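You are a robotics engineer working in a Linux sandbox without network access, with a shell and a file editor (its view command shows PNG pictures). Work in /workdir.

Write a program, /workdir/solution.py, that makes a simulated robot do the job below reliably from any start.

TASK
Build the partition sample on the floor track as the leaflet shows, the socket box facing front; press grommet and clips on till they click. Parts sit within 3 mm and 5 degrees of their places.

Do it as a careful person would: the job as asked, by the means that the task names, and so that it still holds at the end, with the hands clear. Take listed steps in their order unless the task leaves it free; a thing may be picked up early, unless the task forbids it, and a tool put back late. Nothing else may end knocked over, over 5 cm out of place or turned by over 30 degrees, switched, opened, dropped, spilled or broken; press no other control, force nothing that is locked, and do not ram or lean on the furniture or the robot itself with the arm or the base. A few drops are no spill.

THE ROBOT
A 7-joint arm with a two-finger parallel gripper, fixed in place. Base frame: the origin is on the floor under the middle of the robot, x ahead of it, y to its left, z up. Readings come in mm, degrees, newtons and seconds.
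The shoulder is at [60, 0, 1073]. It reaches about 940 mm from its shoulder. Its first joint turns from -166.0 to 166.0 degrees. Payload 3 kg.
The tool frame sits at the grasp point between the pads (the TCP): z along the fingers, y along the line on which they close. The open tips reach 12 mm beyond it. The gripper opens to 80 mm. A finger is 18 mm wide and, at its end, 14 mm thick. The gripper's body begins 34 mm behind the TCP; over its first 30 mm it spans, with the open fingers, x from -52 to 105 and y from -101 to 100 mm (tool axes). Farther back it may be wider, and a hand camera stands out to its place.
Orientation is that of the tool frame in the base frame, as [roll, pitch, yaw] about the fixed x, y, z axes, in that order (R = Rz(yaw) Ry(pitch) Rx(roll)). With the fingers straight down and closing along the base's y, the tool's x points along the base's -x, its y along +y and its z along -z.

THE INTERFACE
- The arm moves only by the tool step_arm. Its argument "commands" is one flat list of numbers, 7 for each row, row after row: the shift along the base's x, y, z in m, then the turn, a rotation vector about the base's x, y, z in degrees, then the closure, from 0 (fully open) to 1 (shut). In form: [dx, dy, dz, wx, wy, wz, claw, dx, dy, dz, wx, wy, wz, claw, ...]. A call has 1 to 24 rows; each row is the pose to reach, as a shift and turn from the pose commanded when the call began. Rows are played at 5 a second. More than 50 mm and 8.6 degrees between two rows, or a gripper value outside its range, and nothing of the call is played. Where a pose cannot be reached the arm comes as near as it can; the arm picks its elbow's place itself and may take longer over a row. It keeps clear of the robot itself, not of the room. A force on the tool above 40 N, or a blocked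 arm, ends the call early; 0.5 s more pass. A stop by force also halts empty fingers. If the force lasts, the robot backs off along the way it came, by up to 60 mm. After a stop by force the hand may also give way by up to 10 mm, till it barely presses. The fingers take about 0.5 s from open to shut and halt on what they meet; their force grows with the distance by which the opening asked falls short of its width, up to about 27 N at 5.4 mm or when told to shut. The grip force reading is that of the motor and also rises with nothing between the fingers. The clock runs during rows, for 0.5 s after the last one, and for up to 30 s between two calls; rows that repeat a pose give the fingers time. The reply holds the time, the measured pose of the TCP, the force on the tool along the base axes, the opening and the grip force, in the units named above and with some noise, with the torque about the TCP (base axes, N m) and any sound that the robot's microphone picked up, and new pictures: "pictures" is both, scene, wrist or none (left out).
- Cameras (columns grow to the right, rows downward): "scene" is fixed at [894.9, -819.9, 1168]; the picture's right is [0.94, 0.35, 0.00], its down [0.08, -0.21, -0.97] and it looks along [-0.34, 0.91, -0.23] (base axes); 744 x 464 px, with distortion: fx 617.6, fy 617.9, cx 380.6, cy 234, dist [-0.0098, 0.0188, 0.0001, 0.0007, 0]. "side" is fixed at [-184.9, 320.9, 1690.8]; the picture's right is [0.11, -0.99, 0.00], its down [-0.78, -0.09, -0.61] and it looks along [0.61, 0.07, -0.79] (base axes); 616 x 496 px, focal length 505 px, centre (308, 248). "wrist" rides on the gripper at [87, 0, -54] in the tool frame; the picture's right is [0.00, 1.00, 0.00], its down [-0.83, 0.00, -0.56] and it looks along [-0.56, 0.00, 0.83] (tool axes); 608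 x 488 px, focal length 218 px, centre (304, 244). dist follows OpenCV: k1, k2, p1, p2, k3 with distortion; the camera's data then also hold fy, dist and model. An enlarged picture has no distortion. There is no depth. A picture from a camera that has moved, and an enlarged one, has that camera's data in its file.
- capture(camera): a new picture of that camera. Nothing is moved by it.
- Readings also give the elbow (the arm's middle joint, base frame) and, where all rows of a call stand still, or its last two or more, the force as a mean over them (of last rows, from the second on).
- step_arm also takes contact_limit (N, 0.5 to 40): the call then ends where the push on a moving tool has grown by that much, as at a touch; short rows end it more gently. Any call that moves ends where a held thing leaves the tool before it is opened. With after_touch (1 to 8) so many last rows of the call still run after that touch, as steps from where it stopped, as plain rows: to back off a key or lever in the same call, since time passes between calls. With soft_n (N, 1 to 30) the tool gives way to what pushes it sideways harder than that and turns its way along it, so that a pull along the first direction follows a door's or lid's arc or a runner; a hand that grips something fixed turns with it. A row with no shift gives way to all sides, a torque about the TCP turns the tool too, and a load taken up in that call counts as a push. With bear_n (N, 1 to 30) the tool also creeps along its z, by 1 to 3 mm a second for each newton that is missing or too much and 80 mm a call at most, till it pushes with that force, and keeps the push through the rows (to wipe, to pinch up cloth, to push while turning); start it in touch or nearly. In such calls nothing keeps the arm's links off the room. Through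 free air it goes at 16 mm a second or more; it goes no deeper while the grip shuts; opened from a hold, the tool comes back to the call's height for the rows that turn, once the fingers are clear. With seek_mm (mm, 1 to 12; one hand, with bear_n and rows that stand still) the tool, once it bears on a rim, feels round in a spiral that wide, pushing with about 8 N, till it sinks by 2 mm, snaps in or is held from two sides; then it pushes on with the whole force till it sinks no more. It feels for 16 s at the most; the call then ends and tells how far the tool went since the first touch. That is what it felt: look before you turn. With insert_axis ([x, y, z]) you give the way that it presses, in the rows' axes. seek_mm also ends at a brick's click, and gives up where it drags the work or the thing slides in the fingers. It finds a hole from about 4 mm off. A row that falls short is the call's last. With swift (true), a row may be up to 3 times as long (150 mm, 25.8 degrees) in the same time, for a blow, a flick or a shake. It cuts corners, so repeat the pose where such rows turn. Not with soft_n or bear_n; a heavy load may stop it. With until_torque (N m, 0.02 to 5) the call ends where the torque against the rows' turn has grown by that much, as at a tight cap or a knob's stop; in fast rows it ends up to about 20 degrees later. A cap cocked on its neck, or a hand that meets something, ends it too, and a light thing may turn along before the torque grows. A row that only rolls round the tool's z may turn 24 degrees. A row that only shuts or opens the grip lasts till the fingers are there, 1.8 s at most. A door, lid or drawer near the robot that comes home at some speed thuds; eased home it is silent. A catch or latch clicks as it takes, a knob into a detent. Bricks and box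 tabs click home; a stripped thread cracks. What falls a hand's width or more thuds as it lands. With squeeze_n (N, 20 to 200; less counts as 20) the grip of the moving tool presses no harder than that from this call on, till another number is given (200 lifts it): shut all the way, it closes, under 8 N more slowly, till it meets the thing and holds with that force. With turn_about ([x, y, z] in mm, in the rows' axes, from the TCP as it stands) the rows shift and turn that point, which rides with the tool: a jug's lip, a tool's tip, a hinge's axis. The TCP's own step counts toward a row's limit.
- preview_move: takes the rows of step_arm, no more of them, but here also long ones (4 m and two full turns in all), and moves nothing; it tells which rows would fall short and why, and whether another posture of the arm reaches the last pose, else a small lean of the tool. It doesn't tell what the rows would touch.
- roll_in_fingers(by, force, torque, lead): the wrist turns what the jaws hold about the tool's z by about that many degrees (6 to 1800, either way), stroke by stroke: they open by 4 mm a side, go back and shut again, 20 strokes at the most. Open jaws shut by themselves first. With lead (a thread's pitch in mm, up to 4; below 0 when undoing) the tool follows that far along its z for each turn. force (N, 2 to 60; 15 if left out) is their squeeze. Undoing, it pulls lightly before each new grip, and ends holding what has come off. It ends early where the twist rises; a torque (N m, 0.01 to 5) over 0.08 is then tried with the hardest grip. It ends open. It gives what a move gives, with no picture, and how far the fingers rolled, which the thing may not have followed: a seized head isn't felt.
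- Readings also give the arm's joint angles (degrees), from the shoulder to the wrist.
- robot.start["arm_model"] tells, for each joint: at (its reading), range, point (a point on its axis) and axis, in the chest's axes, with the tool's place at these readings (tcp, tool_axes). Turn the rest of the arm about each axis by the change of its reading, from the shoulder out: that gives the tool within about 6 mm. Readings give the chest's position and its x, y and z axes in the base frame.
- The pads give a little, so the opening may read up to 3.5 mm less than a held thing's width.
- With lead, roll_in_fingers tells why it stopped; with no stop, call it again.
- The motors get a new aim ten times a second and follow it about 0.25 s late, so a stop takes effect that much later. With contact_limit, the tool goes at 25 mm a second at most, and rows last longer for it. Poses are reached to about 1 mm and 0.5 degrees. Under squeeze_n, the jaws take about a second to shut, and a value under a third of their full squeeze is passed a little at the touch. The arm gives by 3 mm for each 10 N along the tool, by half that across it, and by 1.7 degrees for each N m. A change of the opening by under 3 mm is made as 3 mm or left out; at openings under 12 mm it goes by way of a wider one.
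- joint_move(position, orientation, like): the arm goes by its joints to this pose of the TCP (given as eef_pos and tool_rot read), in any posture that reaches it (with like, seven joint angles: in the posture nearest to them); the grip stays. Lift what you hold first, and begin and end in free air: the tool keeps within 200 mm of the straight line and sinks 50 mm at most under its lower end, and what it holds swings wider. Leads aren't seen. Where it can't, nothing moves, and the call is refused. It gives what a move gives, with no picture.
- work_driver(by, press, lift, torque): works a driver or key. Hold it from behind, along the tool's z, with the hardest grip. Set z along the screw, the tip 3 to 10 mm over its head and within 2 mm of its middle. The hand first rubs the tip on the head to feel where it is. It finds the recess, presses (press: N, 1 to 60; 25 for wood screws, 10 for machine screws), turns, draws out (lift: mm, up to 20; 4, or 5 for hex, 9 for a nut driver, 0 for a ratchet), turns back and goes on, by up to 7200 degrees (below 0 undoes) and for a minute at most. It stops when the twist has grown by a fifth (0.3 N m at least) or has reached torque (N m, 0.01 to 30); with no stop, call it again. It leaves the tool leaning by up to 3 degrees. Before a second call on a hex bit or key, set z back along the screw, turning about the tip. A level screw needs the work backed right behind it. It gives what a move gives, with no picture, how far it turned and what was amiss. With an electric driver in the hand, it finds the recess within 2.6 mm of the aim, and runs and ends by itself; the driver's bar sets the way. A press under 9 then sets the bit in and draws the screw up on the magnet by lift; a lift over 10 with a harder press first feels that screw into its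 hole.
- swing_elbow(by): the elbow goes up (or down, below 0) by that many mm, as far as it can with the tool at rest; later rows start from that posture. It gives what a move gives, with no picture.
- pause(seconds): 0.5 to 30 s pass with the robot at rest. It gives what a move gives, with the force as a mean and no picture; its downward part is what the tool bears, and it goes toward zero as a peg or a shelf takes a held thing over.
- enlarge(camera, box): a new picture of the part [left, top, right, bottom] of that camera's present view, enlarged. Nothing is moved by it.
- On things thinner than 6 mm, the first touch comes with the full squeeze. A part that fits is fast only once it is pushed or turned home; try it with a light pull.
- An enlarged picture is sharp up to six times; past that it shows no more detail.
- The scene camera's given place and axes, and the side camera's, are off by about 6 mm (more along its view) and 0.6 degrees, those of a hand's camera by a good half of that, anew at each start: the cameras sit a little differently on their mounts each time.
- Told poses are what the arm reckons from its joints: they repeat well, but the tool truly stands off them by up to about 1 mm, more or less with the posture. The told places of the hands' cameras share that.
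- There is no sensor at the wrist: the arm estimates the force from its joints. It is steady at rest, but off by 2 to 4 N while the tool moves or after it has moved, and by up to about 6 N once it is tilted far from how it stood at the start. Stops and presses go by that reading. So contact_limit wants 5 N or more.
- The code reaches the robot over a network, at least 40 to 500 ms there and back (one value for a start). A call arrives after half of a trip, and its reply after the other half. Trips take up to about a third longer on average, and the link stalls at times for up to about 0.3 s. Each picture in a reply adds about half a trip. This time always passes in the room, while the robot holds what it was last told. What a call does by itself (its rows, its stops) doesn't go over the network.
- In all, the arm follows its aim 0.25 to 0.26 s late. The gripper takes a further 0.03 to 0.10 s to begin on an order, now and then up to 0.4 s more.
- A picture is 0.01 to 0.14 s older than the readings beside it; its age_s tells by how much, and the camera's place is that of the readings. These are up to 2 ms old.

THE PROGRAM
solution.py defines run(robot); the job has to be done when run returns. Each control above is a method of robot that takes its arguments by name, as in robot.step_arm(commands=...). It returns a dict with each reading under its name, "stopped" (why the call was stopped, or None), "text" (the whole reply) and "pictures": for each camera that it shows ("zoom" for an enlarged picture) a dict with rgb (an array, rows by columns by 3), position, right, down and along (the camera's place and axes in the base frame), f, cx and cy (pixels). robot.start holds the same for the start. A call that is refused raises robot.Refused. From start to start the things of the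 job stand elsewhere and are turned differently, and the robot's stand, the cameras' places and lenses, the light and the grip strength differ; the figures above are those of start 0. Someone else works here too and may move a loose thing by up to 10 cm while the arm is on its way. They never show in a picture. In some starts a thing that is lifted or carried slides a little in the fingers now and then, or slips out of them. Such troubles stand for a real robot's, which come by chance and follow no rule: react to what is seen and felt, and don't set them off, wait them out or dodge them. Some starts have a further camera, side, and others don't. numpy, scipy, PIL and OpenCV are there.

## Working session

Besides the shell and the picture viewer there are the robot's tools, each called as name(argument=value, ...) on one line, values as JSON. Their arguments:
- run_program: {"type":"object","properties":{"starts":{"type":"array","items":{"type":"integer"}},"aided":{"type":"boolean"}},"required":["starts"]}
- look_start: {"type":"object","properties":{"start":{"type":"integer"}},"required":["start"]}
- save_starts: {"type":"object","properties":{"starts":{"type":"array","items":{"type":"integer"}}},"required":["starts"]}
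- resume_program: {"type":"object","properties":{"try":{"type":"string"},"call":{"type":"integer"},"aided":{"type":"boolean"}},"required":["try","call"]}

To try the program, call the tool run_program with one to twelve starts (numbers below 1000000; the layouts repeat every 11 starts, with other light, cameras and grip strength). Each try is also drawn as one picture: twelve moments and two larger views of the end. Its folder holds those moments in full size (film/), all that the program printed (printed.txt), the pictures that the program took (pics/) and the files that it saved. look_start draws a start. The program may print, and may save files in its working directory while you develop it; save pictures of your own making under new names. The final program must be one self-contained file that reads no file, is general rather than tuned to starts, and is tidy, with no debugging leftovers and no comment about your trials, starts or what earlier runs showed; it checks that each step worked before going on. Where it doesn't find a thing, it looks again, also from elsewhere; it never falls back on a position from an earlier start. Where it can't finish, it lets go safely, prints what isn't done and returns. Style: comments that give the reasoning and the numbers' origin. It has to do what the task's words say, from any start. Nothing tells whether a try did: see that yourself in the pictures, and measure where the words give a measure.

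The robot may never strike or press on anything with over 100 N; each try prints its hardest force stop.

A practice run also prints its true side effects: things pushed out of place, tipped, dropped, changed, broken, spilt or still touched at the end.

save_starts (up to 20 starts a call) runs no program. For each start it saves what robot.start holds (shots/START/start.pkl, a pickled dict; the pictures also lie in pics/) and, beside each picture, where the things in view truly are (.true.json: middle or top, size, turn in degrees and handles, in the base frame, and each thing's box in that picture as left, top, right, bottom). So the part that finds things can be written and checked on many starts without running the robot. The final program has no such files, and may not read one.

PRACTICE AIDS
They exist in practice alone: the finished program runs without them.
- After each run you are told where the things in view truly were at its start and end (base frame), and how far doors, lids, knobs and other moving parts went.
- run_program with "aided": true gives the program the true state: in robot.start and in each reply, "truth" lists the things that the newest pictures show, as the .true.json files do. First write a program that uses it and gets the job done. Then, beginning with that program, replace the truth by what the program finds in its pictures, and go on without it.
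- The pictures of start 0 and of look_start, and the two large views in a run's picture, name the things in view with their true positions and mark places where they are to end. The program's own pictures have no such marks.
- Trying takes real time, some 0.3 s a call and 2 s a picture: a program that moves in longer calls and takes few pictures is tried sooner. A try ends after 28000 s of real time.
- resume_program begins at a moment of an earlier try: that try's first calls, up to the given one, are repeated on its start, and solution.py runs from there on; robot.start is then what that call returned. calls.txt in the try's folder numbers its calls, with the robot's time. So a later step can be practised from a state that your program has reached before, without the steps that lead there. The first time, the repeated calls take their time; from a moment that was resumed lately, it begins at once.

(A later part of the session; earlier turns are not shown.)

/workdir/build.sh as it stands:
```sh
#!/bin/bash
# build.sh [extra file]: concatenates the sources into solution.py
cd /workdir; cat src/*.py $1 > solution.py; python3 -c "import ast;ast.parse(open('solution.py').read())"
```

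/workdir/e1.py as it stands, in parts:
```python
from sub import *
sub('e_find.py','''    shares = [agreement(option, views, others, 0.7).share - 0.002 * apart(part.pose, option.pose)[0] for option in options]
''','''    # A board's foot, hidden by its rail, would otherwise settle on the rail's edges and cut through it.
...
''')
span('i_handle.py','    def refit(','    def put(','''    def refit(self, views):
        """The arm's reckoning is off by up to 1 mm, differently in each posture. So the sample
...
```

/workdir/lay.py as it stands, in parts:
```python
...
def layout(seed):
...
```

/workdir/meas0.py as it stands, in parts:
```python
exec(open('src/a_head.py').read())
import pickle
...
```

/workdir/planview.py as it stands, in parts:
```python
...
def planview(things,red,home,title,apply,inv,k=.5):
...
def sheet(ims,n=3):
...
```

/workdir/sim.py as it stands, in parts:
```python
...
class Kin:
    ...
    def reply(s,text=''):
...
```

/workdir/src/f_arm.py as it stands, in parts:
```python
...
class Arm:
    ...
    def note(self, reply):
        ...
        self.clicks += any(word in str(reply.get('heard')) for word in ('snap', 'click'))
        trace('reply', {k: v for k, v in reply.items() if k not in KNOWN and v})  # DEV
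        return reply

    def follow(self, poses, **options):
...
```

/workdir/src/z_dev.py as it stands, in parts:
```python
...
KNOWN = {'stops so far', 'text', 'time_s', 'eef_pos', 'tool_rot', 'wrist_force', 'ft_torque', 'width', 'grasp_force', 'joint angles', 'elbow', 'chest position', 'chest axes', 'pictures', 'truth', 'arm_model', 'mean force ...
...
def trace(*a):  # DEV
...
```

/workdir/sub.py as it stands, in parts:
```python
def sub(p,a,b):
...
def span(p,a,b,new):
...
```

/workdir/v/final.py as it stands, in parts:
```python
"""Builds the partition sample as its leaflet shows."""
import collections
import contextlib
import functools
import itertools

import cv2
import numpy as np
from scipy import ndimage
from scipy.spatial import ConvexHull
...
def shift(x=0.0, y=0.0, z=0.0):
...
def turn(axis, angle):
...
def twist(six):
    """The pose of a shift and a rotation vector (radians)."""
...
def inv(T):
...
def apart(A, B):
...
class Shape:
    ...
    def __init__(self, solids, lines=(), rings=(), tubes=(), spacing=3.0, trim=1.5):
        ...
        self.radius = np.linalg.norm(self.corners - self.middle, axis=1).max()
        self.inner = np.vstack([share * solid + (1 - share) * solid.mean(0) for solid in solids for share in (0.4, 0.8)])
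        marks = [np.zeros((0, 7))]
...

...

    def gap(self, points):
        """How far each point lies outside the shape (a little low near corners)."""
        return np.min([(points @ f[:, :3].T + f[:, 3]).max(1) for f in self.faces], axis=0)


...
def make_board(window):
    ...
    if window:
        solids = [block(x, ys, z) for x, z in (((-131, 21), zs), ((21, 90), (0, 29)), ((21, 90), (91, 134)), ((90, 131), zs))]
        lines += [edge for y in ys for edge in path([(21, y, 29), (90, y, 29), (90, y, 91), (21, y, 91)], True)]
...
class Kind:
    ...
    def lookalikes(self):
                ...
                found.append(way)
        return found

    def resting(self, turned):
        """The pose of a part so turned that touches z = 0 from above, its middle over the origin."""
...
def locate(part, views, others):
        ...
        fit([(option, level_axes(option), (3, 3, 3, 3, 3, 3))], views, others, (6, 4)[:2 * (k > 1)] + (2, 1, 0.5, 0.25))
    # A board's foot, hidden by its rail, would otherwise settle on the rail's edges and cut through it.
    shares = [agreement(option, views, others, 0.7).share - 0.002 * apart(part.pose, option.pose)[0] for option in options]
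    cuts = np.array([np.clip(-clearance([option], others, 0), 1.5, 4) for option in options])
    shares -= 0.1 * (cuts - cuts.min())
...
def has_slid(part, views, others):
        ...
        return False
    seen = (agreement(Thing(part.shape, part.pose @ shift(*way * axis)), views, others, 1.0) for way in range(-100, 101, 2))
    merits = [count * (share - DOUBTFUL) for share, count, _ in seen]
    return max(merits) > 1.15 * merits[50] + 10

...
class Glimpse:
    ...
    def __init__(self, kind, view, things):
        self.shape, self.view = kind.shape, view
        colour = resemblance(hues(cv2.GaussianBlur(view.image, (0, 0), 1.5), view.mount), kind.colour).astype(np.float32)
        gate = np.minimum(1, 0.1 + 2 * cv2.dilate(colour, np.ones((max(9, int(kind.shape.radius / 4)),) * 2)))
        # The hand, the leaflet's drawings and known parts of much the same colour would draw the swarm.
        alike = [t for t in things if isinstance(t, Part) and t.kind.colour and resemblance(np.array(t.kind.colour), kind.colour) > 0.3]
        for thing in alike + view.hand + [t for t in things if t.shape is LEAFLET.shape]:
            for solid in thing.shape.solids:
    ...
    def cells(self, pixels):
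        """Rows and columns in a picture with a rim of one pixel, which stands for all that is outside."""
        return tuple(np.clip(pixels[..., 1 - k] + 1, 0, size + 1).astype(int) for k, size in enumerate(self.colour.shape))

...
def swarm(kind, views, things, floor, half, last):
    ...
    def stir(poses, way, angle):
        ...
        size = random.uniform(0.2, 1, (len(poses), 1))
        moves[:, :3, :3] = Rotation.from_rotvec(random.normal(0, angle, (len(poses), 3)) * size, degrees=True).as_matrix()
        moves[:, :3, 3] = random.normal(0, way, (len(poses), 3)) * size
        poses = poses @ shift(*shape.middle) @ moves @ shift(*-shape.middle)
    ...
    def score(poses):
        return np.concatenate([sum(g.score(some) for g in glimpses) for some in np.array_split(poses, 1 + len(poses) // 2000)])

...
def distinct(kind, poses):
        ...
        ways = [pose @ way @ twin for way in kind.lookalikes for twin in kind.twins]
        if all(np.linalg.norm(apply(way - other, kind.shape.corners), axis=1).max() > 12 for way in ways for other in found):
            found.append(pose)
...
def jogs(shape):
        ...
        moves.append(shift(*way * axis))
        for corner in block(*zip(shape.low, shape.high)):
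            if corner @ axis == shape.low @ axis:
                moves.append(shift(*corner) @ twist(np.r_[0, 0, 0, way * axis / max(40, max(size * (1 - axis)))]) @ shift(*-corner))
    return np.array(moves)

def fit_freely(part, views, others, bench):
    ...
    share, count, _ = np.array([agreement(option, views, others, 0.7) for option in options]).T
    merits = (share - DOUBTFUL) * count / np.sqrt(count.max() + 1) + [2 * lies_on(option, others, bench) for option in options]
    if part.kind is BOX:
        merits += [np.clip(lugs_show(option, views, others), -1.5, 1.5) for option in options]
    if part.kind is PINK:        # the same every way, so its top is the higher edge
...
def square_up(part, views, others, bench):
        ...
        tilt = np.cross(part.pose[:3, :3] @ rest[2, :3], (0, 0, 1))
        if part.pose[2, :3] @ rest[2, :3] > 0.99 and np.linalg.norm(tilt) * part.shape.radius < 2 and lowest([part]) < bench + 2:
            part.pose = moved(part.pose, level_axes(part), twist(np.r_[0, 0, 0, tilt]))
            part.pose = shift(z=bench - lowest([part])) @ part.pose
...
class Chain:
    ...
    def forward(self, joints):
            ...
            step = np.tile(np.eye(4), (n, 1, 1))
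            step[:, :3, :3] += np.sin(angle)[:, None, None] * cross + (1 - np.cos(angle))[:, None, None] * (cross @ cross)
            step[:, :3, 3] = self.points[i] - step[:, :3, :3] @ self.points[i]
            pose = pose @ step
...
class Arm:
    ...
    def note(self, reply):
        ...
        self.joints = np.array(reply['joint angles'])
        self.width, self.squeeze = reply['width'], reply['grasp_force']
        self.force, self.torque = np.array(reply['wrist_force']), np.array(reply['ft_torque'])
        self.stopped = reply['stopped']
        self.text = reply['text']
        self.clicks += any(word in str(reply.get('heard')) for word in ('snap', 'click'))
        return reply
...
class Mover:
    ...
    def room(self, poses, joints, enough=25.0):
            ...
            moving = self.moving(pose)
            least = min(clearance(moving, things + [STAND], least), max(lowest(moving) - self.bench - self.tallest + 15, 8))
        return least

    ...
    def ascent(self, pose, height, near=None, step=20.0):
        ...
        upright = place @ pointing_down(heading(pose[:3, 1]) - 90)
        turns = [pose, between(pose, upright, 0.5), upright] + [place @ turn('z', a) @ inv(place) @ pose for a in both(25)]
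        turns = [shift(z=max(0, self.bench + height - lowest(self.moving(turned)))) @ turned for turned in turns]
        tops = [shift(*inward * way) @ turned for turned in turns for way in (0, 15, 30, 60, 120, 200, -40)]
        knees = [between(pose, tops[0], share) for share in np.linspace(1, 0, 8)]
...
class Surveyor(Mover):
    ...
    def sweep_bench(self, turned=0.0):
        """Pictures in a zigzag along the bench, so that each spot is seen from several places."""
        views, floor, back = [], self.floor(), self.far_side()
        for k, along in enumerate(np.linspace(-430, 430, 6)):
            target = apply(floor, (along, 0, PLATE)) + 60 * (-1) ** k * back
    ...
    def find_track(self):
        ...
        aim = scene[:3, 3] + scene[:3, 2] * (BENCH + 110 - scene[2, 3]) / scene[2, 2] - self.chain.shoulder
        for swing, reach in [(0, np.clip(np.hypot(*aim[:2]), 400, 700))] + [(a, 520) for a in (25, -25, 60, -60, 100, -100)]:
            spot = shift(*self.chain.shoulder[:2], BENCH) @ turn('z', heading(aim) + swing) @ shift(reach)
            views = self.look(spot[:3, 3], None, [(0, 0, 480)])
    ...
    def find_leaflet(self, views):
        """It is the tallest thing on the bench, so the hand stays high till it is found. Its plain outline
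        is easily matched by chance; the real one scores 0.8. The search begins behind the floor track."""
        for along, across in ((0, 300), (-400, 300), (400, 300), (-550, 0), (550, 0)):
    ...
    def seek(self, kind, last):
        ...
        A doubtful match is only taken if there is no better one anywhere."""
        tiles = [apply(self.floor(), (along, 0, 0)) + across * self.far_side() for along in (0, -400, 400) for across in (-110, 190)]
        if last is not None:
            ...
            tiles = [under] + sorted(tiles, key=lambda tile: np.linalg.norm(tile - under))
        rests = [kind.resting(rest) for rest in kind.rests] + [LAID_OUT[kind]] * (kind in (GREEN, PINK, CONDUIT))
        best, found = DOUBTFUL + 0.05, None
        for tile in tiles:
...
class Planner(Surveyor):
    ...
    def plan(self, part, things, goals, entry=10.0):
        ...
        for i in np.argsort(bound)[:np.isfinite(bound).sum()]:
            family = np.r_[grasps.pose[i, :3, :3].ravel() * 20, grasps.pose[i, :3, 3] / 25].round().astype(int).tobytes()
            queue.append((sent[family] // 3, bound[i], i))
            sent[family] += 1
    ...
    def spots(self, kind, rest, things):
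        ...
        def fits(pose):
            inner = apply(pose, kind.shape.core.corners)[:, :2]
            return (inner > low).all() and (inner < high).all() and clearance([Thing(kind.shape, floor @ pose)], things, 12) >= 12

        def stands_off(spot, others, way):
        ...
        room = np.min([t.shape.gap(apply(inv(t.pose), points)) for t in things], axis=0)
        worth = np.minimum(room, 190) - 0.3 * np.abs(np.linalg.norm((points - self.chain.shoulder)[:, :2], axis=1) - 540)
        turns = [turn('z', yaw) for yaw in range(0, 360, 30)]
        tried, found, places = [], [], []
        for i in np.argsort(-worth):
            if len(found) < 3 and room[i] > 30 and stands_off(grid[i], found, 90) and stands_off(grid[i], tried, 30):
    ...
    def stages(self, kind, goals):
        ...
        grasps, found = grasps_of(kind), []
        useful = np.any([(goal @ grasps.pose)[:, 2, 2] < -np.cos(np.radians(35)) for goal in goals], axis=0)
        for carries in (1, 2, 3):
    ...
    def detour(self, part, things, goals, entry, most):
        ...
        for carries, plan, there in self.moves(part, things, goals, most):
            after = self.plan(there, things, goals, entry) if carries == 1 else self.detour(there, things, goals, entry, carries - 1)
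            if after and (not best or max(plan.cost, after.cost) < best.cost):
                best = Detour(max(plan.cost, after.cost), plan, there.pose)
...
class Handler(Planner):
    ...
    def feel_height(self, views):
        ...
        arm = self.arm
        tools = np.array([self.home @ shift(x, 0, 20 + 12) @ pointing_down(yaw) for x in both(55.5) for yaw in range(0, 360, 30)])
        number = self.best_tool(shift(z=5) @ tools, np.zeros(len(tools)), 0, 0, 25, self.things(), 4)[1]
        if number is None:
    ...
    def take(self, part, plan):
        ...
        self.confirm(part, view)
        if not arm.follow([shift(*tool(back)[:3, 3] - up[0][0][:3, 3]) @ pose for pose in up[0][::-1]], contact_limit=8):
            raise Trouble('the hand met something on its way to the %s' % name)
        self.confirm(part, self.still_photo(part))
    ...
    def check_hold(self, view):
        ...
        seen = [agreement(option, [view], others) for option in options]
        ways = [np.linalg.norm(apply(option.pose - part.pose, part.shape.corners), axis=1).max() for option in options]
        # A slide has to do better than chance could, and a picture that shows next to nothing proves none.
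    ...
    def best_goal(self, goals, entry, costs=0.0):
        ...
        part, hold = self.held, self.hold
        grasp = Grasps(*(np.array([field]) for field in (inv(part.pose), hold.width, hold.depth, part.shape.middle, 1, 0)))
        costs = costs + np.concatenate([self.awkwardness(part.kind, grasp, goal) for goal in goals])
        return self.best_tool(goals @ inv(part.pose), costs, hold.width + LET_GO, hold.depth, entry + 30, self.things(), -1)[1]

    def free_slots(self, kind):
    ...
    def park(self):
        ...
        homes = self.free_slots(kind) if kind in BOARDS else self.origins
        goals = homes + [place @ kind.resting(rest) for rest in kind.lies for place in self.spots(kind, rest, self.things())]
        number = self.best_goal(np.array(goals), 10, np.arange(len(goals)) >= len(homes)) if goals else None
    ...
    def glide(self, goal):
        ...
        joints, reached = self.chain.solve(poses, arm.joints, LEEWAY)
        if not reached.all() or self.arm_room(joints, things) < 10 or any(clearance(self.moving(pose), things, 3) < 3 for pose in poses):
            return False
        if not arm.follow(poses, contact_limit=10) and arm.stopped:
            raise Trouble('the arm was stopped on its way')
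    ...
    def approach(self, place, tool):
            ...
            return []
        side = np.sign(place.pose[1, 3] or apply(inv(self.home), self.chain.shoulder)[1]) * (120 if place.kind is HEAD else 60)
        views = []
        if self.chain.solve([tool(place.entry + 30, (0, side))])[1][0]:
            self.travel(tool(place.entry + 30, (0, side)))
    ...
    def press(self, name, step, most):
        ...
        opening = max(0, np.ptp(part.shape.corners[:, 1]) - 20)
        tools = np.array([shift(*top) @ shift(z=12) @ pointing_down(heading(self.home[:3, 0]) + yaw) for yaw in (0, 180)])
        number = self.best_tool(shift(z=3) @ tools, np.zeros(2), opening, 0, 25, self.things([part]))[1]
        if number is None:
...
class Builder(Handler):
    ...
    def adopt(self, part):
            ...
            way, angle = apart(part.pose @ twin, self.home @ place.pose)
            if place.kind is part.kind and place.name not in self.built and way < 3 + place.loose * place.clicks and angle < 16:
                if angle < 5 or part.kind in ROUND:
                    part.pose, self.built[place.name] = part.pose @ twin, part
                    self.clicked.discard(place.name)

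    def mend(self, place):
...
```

```bash
cd /workdir && cp -r src v/src_before_tidy && python3 - <<'E'
from sub import *
sub('b_shape.py',"        self.inner = np.vstack([share * solid + (1 - share) * solid.mean(0) for solid in solids for share in (0.4, 0.8)])",
"        # Points well inside, at which its colour is read.\n        self.inner = np.vstack([share * s + (1 - share) * s.mean(0) for s in solids for share in (0.4, 0.8)])")
sub('b_shape.py','''    def gap(self, points):
''','''    def stray(self, one, other):
        """How far the farthest corner moves between two poses."""
        return np.linalg.norm(apply(one - other, self.corners), axis=1).max()

    def gap(self, points):
''')
sub('c_parts.py',"        solids = [block(x, ys, z) for x, z in (((-131, 21), zs), ((21, 90), (0, 29)), ((21, 90), (91, 134)), ((90, 131), zs))]",
"        solids = [block((-131, 21), ys, zs), block((21, 90), ys, (0, 29)),\n                  block((21, 90), ys, (91, 134)), block((90, 131), ys, zs)]")
sub('e_find.py',"""    # A board's foot, hidden by its rail, would otherwise settle on the rail's edges and cut through it.
    shares = [agreement(option, views, others, 0.7).share - 0.002 * apart(part.pose, option.pose)[0] for option in options]
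""","""    shares = [agreement(o, views, others, 0.7).share - 0.002 * apart(part.pose, o.pose)[0] for o in options]
    # A board's foot, hidden by its rail, would otherwise settle on the rail's edges and cut through it.
""")
sub('e_find.py',"    seen = (agreement(Thing(part.shape, part.pose @ shift(*way * axis)), views, others, 1.0) for way in range(-100, 101, 2))\n",
"    slid = (Thing(part.shape, part.pose @ shift(*way * axis)) for way in range(-100, 101, 2))\n    seen = (agreement(thing, views, others, 1.0) for thing in slid)\n")
sub('e_find.py',"    return max(merits) > 1.15 * merits[50] + 10","    return max(merits) > 1.15 * merits[len(merits) // 2] + 10")
sub('e_tumble.py',"        colour = resemblance(hues(cv2.GaussianBlur(view.image, (0, 0), 1.5), view.mount), kind.colour).astype(np.float32)\n",
"        smooth = cv2.GaussianBlur(view.image, (0, 0), 1.5)\n        colour = resemblance(hues(smooth, view.mount), kind.colour).astype(np.float32)\n")
sub('e_tumble.py',"if isinstance(t, Part) and t.kind.colour and resemblance(","if isinstance(t, Part) and t.kind.colour\n                 and resemblance(")
sub('e_tumble.py',"        return tuple(np.clip(pixels[..., 1 - k] + 1, 0, size + 1).astype(int) for k, size in enumerate(self.colour.shape))",
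"        return tuple(np.clip(pixels[..., 1 - k] + 1, 0, n + 1).astype(int) for k, n in enumerate(self.colour.shape))")
sub('e_tumble.py',"        moves[:, :3, :3] = Rotation.from_rotvec(random.normal(0, angle, (len(poses), 3)) * size, degrees=True).as_matrix()\n",
"        turns = random.normal(0, angle, (len(poses), 3)) * size\n        moves[:, :3, :3] = Rotation.from_rotvec(turns, degrees=True).as_matrix()\n")
sub('e_tumble.py',"        return np.concatenate([sum(g.score(some) for g in glimpses) for some in np.array_split(poses, 1 + len(poses) // 2000)])",
"        batches = np.array_split(poses, 1 + len(poses) // 2000)\n        return np.concatenate([sum(g.score(batch) for g in glimpses) for batch in batches])")
sub('e_tumble.py',"np.linalg.norm(apply(way - other, kind.shape.corners), axis=1).max() > 12","kind.shape.stray(way, other) > 12")
sub('i_handle.py',"np.linalg.norm(apply(option.pose - part.pose, part.shape.corners), axis=1).max() for","part.shape.stray(option.pose, part.pose) for")
sub('e_tumble.py',"""        for corner in block(*zip(shape.low, shape.high)):
            if corner @ axis == shape.low @ axis:
                moves.append(shift(*corner) @ twist(np.r_[0, 0, 0, way * axis / max(40, max(size * (1 - axis)))]) @ shift(*-corner))
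""","""        swing = twist(np.r_[0, 0, 0, way * axis / max(40, max(size * (1 - axis)))])
        moves += [shift(*corner) @ swing @ shift(*-corner)
                  for corner in block(*zip(shape.low, shape.high)) if corner @ axis == shape.low @ axis]
""")
sub('e_tumble.py',"    merits = (share - DOUBTFUL) * count / np.sqrt(count.max() + 1) + [2 * lies_on(option, others, bench) for option in options]\n",
"    merits = (share - DOUBTFUL) * count / np.sqrt(count.max() + 1)\n    merits += [2 * lies_on(option, others, bench) for option in options]\n")
sub('e_tumble.py',"""        if part.pose[2, :3] @ rest[2, :3] > 0.99 and np.linalg.norm(tilt) * part.shape.radius < 2 and lowest([part]) < bench + 2:
""","""        level = part.pose[2, :3] @ rest[2, :3] > 0.99 and np.linalg.norm(tilt) * part.shape.radius < 2
        if level and lowest([part]) < bench + 2:
""")
sub('f_arm.py',"            step[:, :3, :3] += np.sin(angle)[:, None, None] * cross + (1 - np.cos(angle))[:, None, None] * (cross @ cross)\n",
"            step[:, :3, :3] += np.multiply.outer(np.sin(angle), cross)\n            step[:, :3, :3] += np.multiply.outer(1 - np.cos(angle), cross @ cross)\n")
sub('f_arm.py',"""        self.width, self.squeeze = reply['width'], reply['grasp_force']
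        self.force, self.torque = np.array(reply['wrist_force']), np.array(reply['ft_torque'])
        self.stopped = reply['stopped']
        self.text = reply['text']
""","""        self.width, self.force = reply['width'], np.array(reply['wrist_force'])
        self.stopped, self.text = reply['stopped'], reply['text']
        self.squeeze, self.torque = reply['grasp_force'], np.array(reply['ft_torque'])  # DEV
""")
sub('f_arm.py',"        trace('reply', {k: v for k, v in reply.items() if k not in KNOWN and v})  # DEV\n        return reply\n","        trace('reply', {k: v for k, v in reply.items() if k not in KNOWN and v})  # DEV\n")
sub('g_moves.py',"            least = min(clearance(moving, things + [STAND], least), max(lowest(moving) - self.bench - self.tallest + 15, 8))\n",
"            over = lowest(moving) - self.bench - self.tallest\n            least = min(clearance(moving, things + [STAND], least), max(over + 15, 8))\n")
sub('g_moves.py',"        turns = [pose, between(pose, upright, 0.5), upright] + [place @ turn('z', a) @ inv(place) @ pose for a in both(25)]\n",
"        turns = [pose, between(pose, upright, 0.5), upright]\n        turns += [place @ turn('z', angle) @ inv(place) @ pose for angle in both(25)]\n")
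sub('g_survey.py',"        for swing, reach in [(0, np.clip(np.hypot(*aim[:2]), 400, 700))] + [(a, 520) for a in (25, -25, 60, -60, 100, -100)]:\n",
"        for swing in (0, 25, -25, 60, -60, 100, -100):\n            reach = 520 if swing else np.clip(np.hypot(*aim[:2]), 400, 700)\n")
sub('g_survey.py',"self.far_side() for along in (0, -400, 400) for across in (-110, 190)]","self.far_side()\n                 for along in (0, -400, 400) for across in (-110, 190)]")
sub('g_survey.py',"is easily matched by chance; the real one scores 0.8. The search begins behind the floor track.","is easily matched by chance, so more is asked of it than of a part. The search begins behind the track.")
sub('h_grasp.py',"            family = np.r_[grasps.pose[i, :3, :3].ravel() * 20, grasps.pose[i, :3, 3] / 25].round().astype(int).tobytes()\n",
"            family = (grasps.pose[i, :3] * (20, 20, 20, 1 / 25)).round().astype(int).tobytes()\n")
sub('h_grasp.py',"            return (inner > low).all() and (inner < high).all() and clearance([Thing(kind.shape, floor @ pose)], things, 12) >= 12\n",
"            on_bench = (inner > low).all() and (inner < high).all()\n            return on_bench and clearance([Thing(kind.shape, floor @ pose)], things, 12) >= 12\n")
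sub('h_grasp.py',"        worth = np.minimum(room, 190) - 0.3 * np.abs(np.linalg.norm((points - self.chain.shoulder)[:, :2], axis=1) - 540)\n",
"        # The hand can lean every way at about 540 mm from the shoulder, in the middle of the arm's range.\n        reach = np.linalg.norm((points - self.chain.shoulder)[:, :2], axis=1)\n        merit = np.minimum(room, 190) - 0.3 * np.abs(reach - 540)\n")
sub('h_grasp.py',"np.argsort(-worth)","np.argsort(-merit)")
span('h_grasp.py',"        useful = np.any([(goal","        return found\n\n    def moves",'''
        def suit(turned):
            return self.awkwardness(kind, grasps, self.floor() @ kind.resting(turned)) < np.inf

        useful = np.any([(goal @ grasps.pose)[:, 2, 2] < -np.cos(np.radians(35)) for goal in goals], axis=0)
        for carries in (1, 2, 3):
            next_to = [stage for stage in left if (useful & suit(stage[0])).any()]
            left = [stage for stage in left if not any(stage is other for other in next_to)]
            for rest, releases in next_to:
                found.append((carries, rest, releases))
                for release in releases:
                    useful = useful | suit(release)
''')
sub('h_grasp.py',"            after = self.plan(there, things, goals, entry) if carries == 1 else self.detour(there, things, goals, entry, carries - 1)\n",
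"            if carries == 1:\n                after = self.plan(there, things, goals, entry)\n            else:\n                after = self.detour(there, things, goals, entry, carries - 1)\n")
sub('i_handle.py',"@ pointing_down(yaw) for x in both(55.5) for yaw in range(0, 360, 30)])","@ pointing_down(yaw)\n                          for x in both(55.5) for yaw in range(0, 360, 30)])")
sub('i_handle.py',"        if not arm.follow([shift(*tool(back)[:3, 3] - up[0][0][:3, 3]) @ pose for pose in up[0][::-1]], contact_limit=8):\n",
"        correction = shift(*tool(back)[:3, 3] - up[0][0][:3, 3])\n        if not arm.follow([correction @ pose for pose in up[0][::-1]], contact_limit=8):\n")
sub('i_handle.py',"""        grasp = Grasps(*(np.array([field]) for field in (inv(part.pose), hold.width, hold.depth, part.shape.middle, 1, 0)))
        costs = costs + np.concatenate([self.awkwardness(part.kind, grasp, goal) for goal in goals])
        return self.best_tool(goals @ inv(part.pose), costs, hold.width + LET_GO, hold.depth, entry + 30, self.things(), -1)[1]
""","""        fields = inv(part.pose), hold.width, hold.depth, part.shape.middle, 1, 0
        grasp = Grasps(*(np.array([field]) for field in fields))
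        costs = costs + np.concatenate([self.awkwardness(part.kind, grasp, goal) for goal in goals])
        tools = goals @ inv(part.pose)
        return self.best_tool(tools, costs, hold.width + LET_GO, hold.depth, entry + 30, self.things(), -1)[1]
""")
sub('i_handle.py',"kind.resting(rest) for rest in kind.lies for place in self.spots","kind.resting(rest)\n                         for rest in kind.lies for place in self.spots")
sub('i_handle.py',"        if not reached.all() or self.arm_room(joints, things) < 10 or any(clearance(self.moving(pose), things, 3) < 3 for pose in poses):\n            return False\n",
"        if not reached.all() or self.arm_room(joints, things) < 10:\n            return False\n        if any(clearance(self.moving(pose), things, 3) < 3 for pose in poses):\n            return False\n")
sub('i_handle.py',"        side = np.sign(place.pose[1, 3] or apply(inv(self.home), self.chain.shoulder)[1]) * (120 if place.kind is HEAD else 60)\n",
"        side = np.sign(place.pose[1, 3] or apply(inv(self.home), self.chain.shoulder)[1])\n        side *= 120 if place.kind is HEAD else 60\n")
sub('i_handle.py',"        tools = np.array([shift(*top) @ shift(z=12) @ pointing_down(heading(self.home[:3, 0]) + yaw) for yaw in (0, 180)])\n",
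"        yaws = heading(self.home[:3, 0]) + np.array([0, 180])\n        tools = np.array([shift(*top) @ shift(z=12) @ pointing_down(yaw) for yaw in yaws])\n")
sub('j_job.py',"""            if place.kind is part.kind and place.name not in self.built and way < 3 + place.loose * place.clicks and angle < 16:
                if angle < 5 or part.kind in ROUND:
                    part.pose, self.built[place.name] = part.pose @ twin, part
                    self.clicked.discard(place.name)
""","""            near = way < 3 + place.loose * place.clicks and angle < (16 if part.kind in ROUND else 5)
            if near and place.kind is part.kind and place.name not in self.built:
                part.pose, self.built[place.name] = part.pose @ twin, part
                self.clicked.discard(place.name)
""")
sub('a_head.py','''"""Builds the partition sample as its leaflet shows."""
''','''"""Builds the partition sample as its leaflet shows.

The hand camera is the only eye. The floor track, which has many straight edges, calibrates it; all
other things are found by laying their shapes over its pictures. For each step of the leaflet a grasp
is chosen that suits both the part's present pose and its place; a part that lies the wrong way is set
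down and taken anew. Parts are lowered by sight and feel, measured once they are in, and grommet and
clips are pressed till a click is heard. After any trouble the job looks again and goes on from there.
"""
''')
E
python3 final.py; awk 'length>120 && !/# DEV$/ {print FILENAME":"FNR": "$0}' src/[a-j]*.py; grep -n "self.note(self\.\|= self.note\|arm.note" src/*.py | head; cut -c1-200 v/lay_a.txt v/lay_b.txt
```

```text
unused: ['run']
2507 lines; 0 over 120; leftovers: []
src/f_arm.py:133:            self.note(self.robot.step_arm(commands=[float(v) for v in rows], **options))
src/f_arm.py:149:            self.note(self.robot.swing_elbow(by=200))
src/f_arm.py:164:        self.note(self.robot.pause(seconds=0.5))
100 OK [ 136. -529.] [707, 757] 14 takes 62s []
101 OK [ 178. -593.] [784, 833] 15 takes 58s []
102 OK [-128. -532.] [575, 636] 16 takes 90s []
103 FAIL [ -68. -629.] [687, 746] 13 takes 260s ['there was no way to take the clip', 'there was no way to take the clip', 'there was no way to take the clip', 'there was no way to take the clip']
104 OK [ 137. -503.] [689, 738] 15 takes 69s []
105 OK [  59. -422.] [577, 627] 15 takes 70s []
106 skip
200 OK [  62. -511.] [647, 700] 15 takes 68s []
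201 OK [ 196. -545.] [760, 809] 15 takes 60s []
202 OK [ -55. -570.] [638, 696] 18 takes 111s ['there is no way to a pose', 'there is no way to a pose']
203 OK [ 115. -597.] [748, 800] 15 takes 67s []
204 OK [  19. -471.] [590, 643] 15 takes 67s []
205 OK [ 164. -628.] [803, 855] 15 takes 51s []
206 OK [ 146. -585.] [757, 808] 14 takes 46s []
207 OK [ -82. -556.] [614, 675] 15 takes 67s []
208 OK [ 182. -506.] [722, 769] 15 takes 58s []
```

```bash
cd /workdir && sleep 200; tail -n +8 v/lay_a.txt | cut -c1-160; tail -n +10 v/lay_b.txt | cut -c1-160; cat > t54.py <<'E'
from lay import *
from planview import *
ims=[]
for s in map(int,sys.argv[1:]):
    m,N,sh=layout(s); ims.append(planview(m.things(),[p for p in m.parts if p.kind is CLIP],N,str(s),apply,inv,.5))
    print(s,[(apply(inv(N),p.middle)[:2].round(),round(np.hypot(*(p.middle-m.chain.shoulder)[:2])),round(clearance([p],m.things([p]),60))) for p in m.parts if p.kind is CLIP])
sheet(ims,len(ims))
E
```

```text
107 OK [  63. -561.] [689, 742] 15 takes 54s []
108 OK [ 144. -519.] [706, 755] 16 takes 81s []
109 OK [  22. -463.] [585, 637] 16 takes 76s []
110 OK [ 173. -552.] [749, 798] 15 takes 77s []
111 OK [-130. -644.] [681, 742] 16 takes 80s []
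112 OK [-145. -462.] [504, 564] 15 takes 64s []
113 OK [-162. -649.] [677, 740] 16 takes 92s []
114 OK [  94. -652.] [781, 836] 14 takes 43s []
115 OK [  84. -527.] [673, 725] 16 takes 79s []
209 OK [ -79. -532.] [594, 652] 15 takes 47s []
210 OK [  92. -505.] [661, 712] 15 takes 64s []
211 OK [ -16. -588.] [671, 729] 15 takes 56s []
212 OK [  33. -610.] [715, 771] 15 takes 61s []
213 OK [  64. -500.] [639, 691] 16 takes 81s []
214 OK [-153. -576.] [609, 670] 16 takes 96s []
215 OK [ 165. -678.] [843, 896] 17 takes 85s []
```

```bash
cd /workdir && ls && cat /tmp/bash_jobs.1000/642c0a5c52ee/stdout | tail -30
```

```text
base0.py
build.sh
cal0.pkl
cal1.pkl
cal10.pkl
dev.py
drops.py
e1.py
final.py
fmt.py
glide.sh
good_014.py
good_017.py
good_020.py
good_024.py
good_027.py
hand_view.py
lay.py
log.sh
m5.py
meas0.py
meas1.py
meas2.py
meas3.py
meas4.py
mkres.py
mont.py
old_handle.py
one.py
pics
planview.py
runs
scen.py
shots
sim.py
solution.py
src
st.py
start0
states.pkl
steps.pkl
sub.py
t1.py
t10.py
t11.py
t12.py
t13.py
t14.py
t15.py
t16.py
t17.py
t18.py
t19.py
t2.py
t20.py
t21.py
t22.py
t23.py
t24.py
t25.py
t26.py
t27.py
t28.py
t29.py
t3.py
t30.py
t31.py
t32.py
t33.py
t34.py
t35.py
t36.py
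t4.py
t40.py
t41.py
t42.py
t43.py
t44.py
t45.py
t46.py
t47.py
t48.py
t5.py
t50.py
t51.py
t52.py
t53.py
t54.py
t6.py
t7.py
t8.py
t9.py
t_ik.py
v
why.py
why2.py
x_drop.py
x_flip.py
x_fric.py
x_fric2.py
x_glide.py
x_glide.tpl
x_job.py
x_lay.py
x_res.py
x_survey.py
x_swing.py
102 OK [-128. -532.] [575, 636] 16 takes 90s []
103 FAIL [ -68. -629.] [687, 746] 13 takes 260s ['there was no way to take the clip', 'there was no way to take the clip', 'there was no way to take the clip', 'there was no way to take the clip']
104 OK [ 137. -503.] [689, 738] 15 takes 69s []
105 OK [  59. -422.] [577, 627] 15 takes 70s []
106 skip
107 OK [  63. -561.] [689, 742] 15 takes 54s []
108 OK [ 144. -519.] [706, 755] 16 takes 81s []
109 OK [  22. -463.] [585, 637] 16 takes 76s []
110 OK [ 173. -552.] [749, 798] 15 takes 77s []
111 OK [-130. -644.] [681, 742] 16 takes 80s []
112 OK [-145. -462.] [504, 564] 15 takes 64s []
113 OK [-162. -649.] [677, 740] 16 takes 92s []
114 OK [  94. -652.] [781, 836] 14 takes 43s []
115 OK [  84. -527.] [673, 725] 16 takes 79s []
200 OK [  62. -511.] [647, 700] 15 takes 68s []
201 OK [ 196. -545.] [760, 809] 15 takes 60s []
202 OK [ -55. -570.] [638, 696] 18 takes 111s ['there is no way to a pose', 'there is no way to a pose']
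203 OK [ 115. -597.] [748, 800] 15 takes 67s []
204 OK [  19. -471.] [590, 643] 15 takes 67s []
205 OK [ 164. -628.] [803, 855] 15 takes 51s []
206 OK [ 146. -585.] [757, 808] 14 takes 46s []
207 OK [ -82. -556.] [614, 675] 15 takes 67s []
208 OK [ 182. -506.] [722, 769] 15 takes 58s []
209 OK [ -79. -532.] [594, 652] 15 takes 47s []
210 OK [  92. -505.] [661, 712] 15 takes 64s []
211 OK [ -16. -588.] [671, 729] 15 takes 56s []
212 OK [  33. -610.] [715, 771] 15 takes 61s []
213 OK [  64. -500.] [639, 691] 16 takes 81s []
214 OK [-153. -576.] [609, 670] 16 takes 96s []
215 OK [ 165. -678.] [843, 896] 17 takes 85s []
```

```bash
cd /workdir && ./build.sh && (OMP_NUM_THREADS=1 timeout 550 python3 -u sim.py 0 4 2>&1 | tail -30)
```

```text
0 True 15 takes 2036 rows 81s []
     clip cost 15.1 w 4 d 10 at [-17.4 -42.5  10.6] tilt 30/48 camz -0.50 r 641
     clip cost 15.0 w 4 d 10 at [-17.4  42.5  10.6] tilt 30/48 camz -0.50 r 518
4 True 16 takes 2027 rows 78s []
     pink board cost 15.3 w 12 d 22 at [ 71.4   0.  128.5] tilt 25/25 camz 0.42 r 834
     clip cost 15.5 w 4 d 10 at [-17.4  42.5  10.6] tilt 30/48 camz -0.50 r 586
     clip cost 15.5 w 4 d 10 at [-17.4 -42.5  10.6] tilt 30/48 camz -0.50 r 687
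```

```bash
cd /workdir && cat t54.py && cat lay.py && (OMP_NUM_THREADS=1 timeout 500 python3 t54.py 103 202 2>&1 | tail -30)
```

```text
from lay import *
from planview import *
ims=[]
for s in map(int,sys.argv[1:]):
    m,N,sh=layout(s); ims.append(planview(m.things(),[p for p in m.parts if p.kind is CLIP],N,str(s),apply,inv,.5))
    print(s,[(apply(inv(N),p.middle)[:2].round(),round(np.hypot(*(p.middle-m.chain.shoulder)[:2])),round(clearance([p],m.things([p]),60))) for p in m.parts if p.kind is CLIP])
sheet(ims,len(ims))
"""Random whole layouts in the kinematic stand-in: python3 lay.py seed count"""
from sim import *
BOXES={'stud':(-500,70,-200,270),'wool':(-50,460,-130,175),'box':(270,460,-50,200),'head track':(-95,116,-200,-134),'grommet':(-15,400,-170,135),'clip':(115,445,-235,155)}
def layout(seed):
    rng=np.random.default_rng(seed); m,B=sim_world(seed%11)
    sh=np.r_[rng.uniform(-190,200),rng.uniform(-690,-420),0]; yaw=rng.choice([0,-45,-90,-135,-45,-90])
    N=shift(60,0,B[2,3])@turn('z',yaw)@shift(*-sh)
    for t in m.fixtures+m.parts: t.pose=N@inv(B)@t.pose
    m.home=N; todo=[p for p in m.parts if p.kind.name in BOXES]; placed=[t for t in m.things() if t not in todo]
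    for p in sorted(todo,key=lambda p:-p.shape.radius):
        a,b,c,d=BOXES[p.kind.name]; L=inv(N)@p.pose; z=apply(L,p.shape.middle)[2]; L[:3,3]-=apply(L,p.shape.middle)
        for k in range(3000):
            ang=rng.uniform(-25,25)+rng.choice([0,180])-heading(L[:3,0]) if p.kind is HEAD else rng.uniform(0,360)
            p.pose=N@shift(rng.uniform(a,b),rng.uniform(c,d),z)@turn('z',ang)@L
            if 300<np.hypot(*(p.middle-m.chain.shoulder)[:2])<885 and clearance([p],placed,40)>GAP: break
        placed.append(p)
    feet=np.vstack([apply(inv(N)@t.pose,t.shape.corners)[:,:2] for t in m.things() if t.shape not in (GREEN.shape,PINK.shape)]); m.trodden=feet.min(0),feet.max(0)
    return m,N,sh
GAP=5; RB=900
if __name__=='__main__':
    if len(sys.argv)==1:
        for n in range(11):
            m,B=sim_world(n); print(n,sorted(round(clearance([p],m.things([p]),60)) for p in m.parts if p.kind.name in BOXES),[round(np.hypot(*(p.middle-m.chain.shoulder)[:2])) for p in m.parts if p.kind in BOARDS],max(round(np.hypot(*(p.middle-m.chain.shoulder)[:2])) for p in m.parts if p.kind.name in BOXES))
        sys.exit()
    for s in range(int(sys.argv[1]),int(sys.argv[1])+int(sys.argv[2])):
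        m,N,sh=layout(s); rb=[round(np.hypot(*(p.middle-m.chain.shoulder)[:2])) for p in m.parts if p.kind in BOARDS]
        if max(rb)>RB: print(s,'skip'); continue
        LOG.clear(); t=time.time(); dev.PATIENCE=4; m.build()
        print(s,'OK' if all(map(m.done,PLACES)) else 'FAIL',sh[:2].round(),rb,len(m.takes),'takes %.0fs'%(time.time()-t),troubles()[:4],flush=True)
103 [(array([269., 151.]), 850, 36), (array([ 397., -171.]), 653, 60)]
202 [(array([186., 122.]), 733, 8), (array([ 276., -149.]), 536, 31)]
```

```bash
cd /workdir && (OMP_NUM_THREADS=1 timeout 550 python3 -u t35.py 2 13 2>&1 | tail -30)
```

```text
2 green board OK  [ -82. -215.  -12.] up [ 0. -1. -0.] 2 takes ['41.1', '3.1'] 13s []
13 head track OK  [ -95. -202.   -1.] up [-0.    0.26 -0.96] 2 takes ['12.6', '14.1'] 16s []
```

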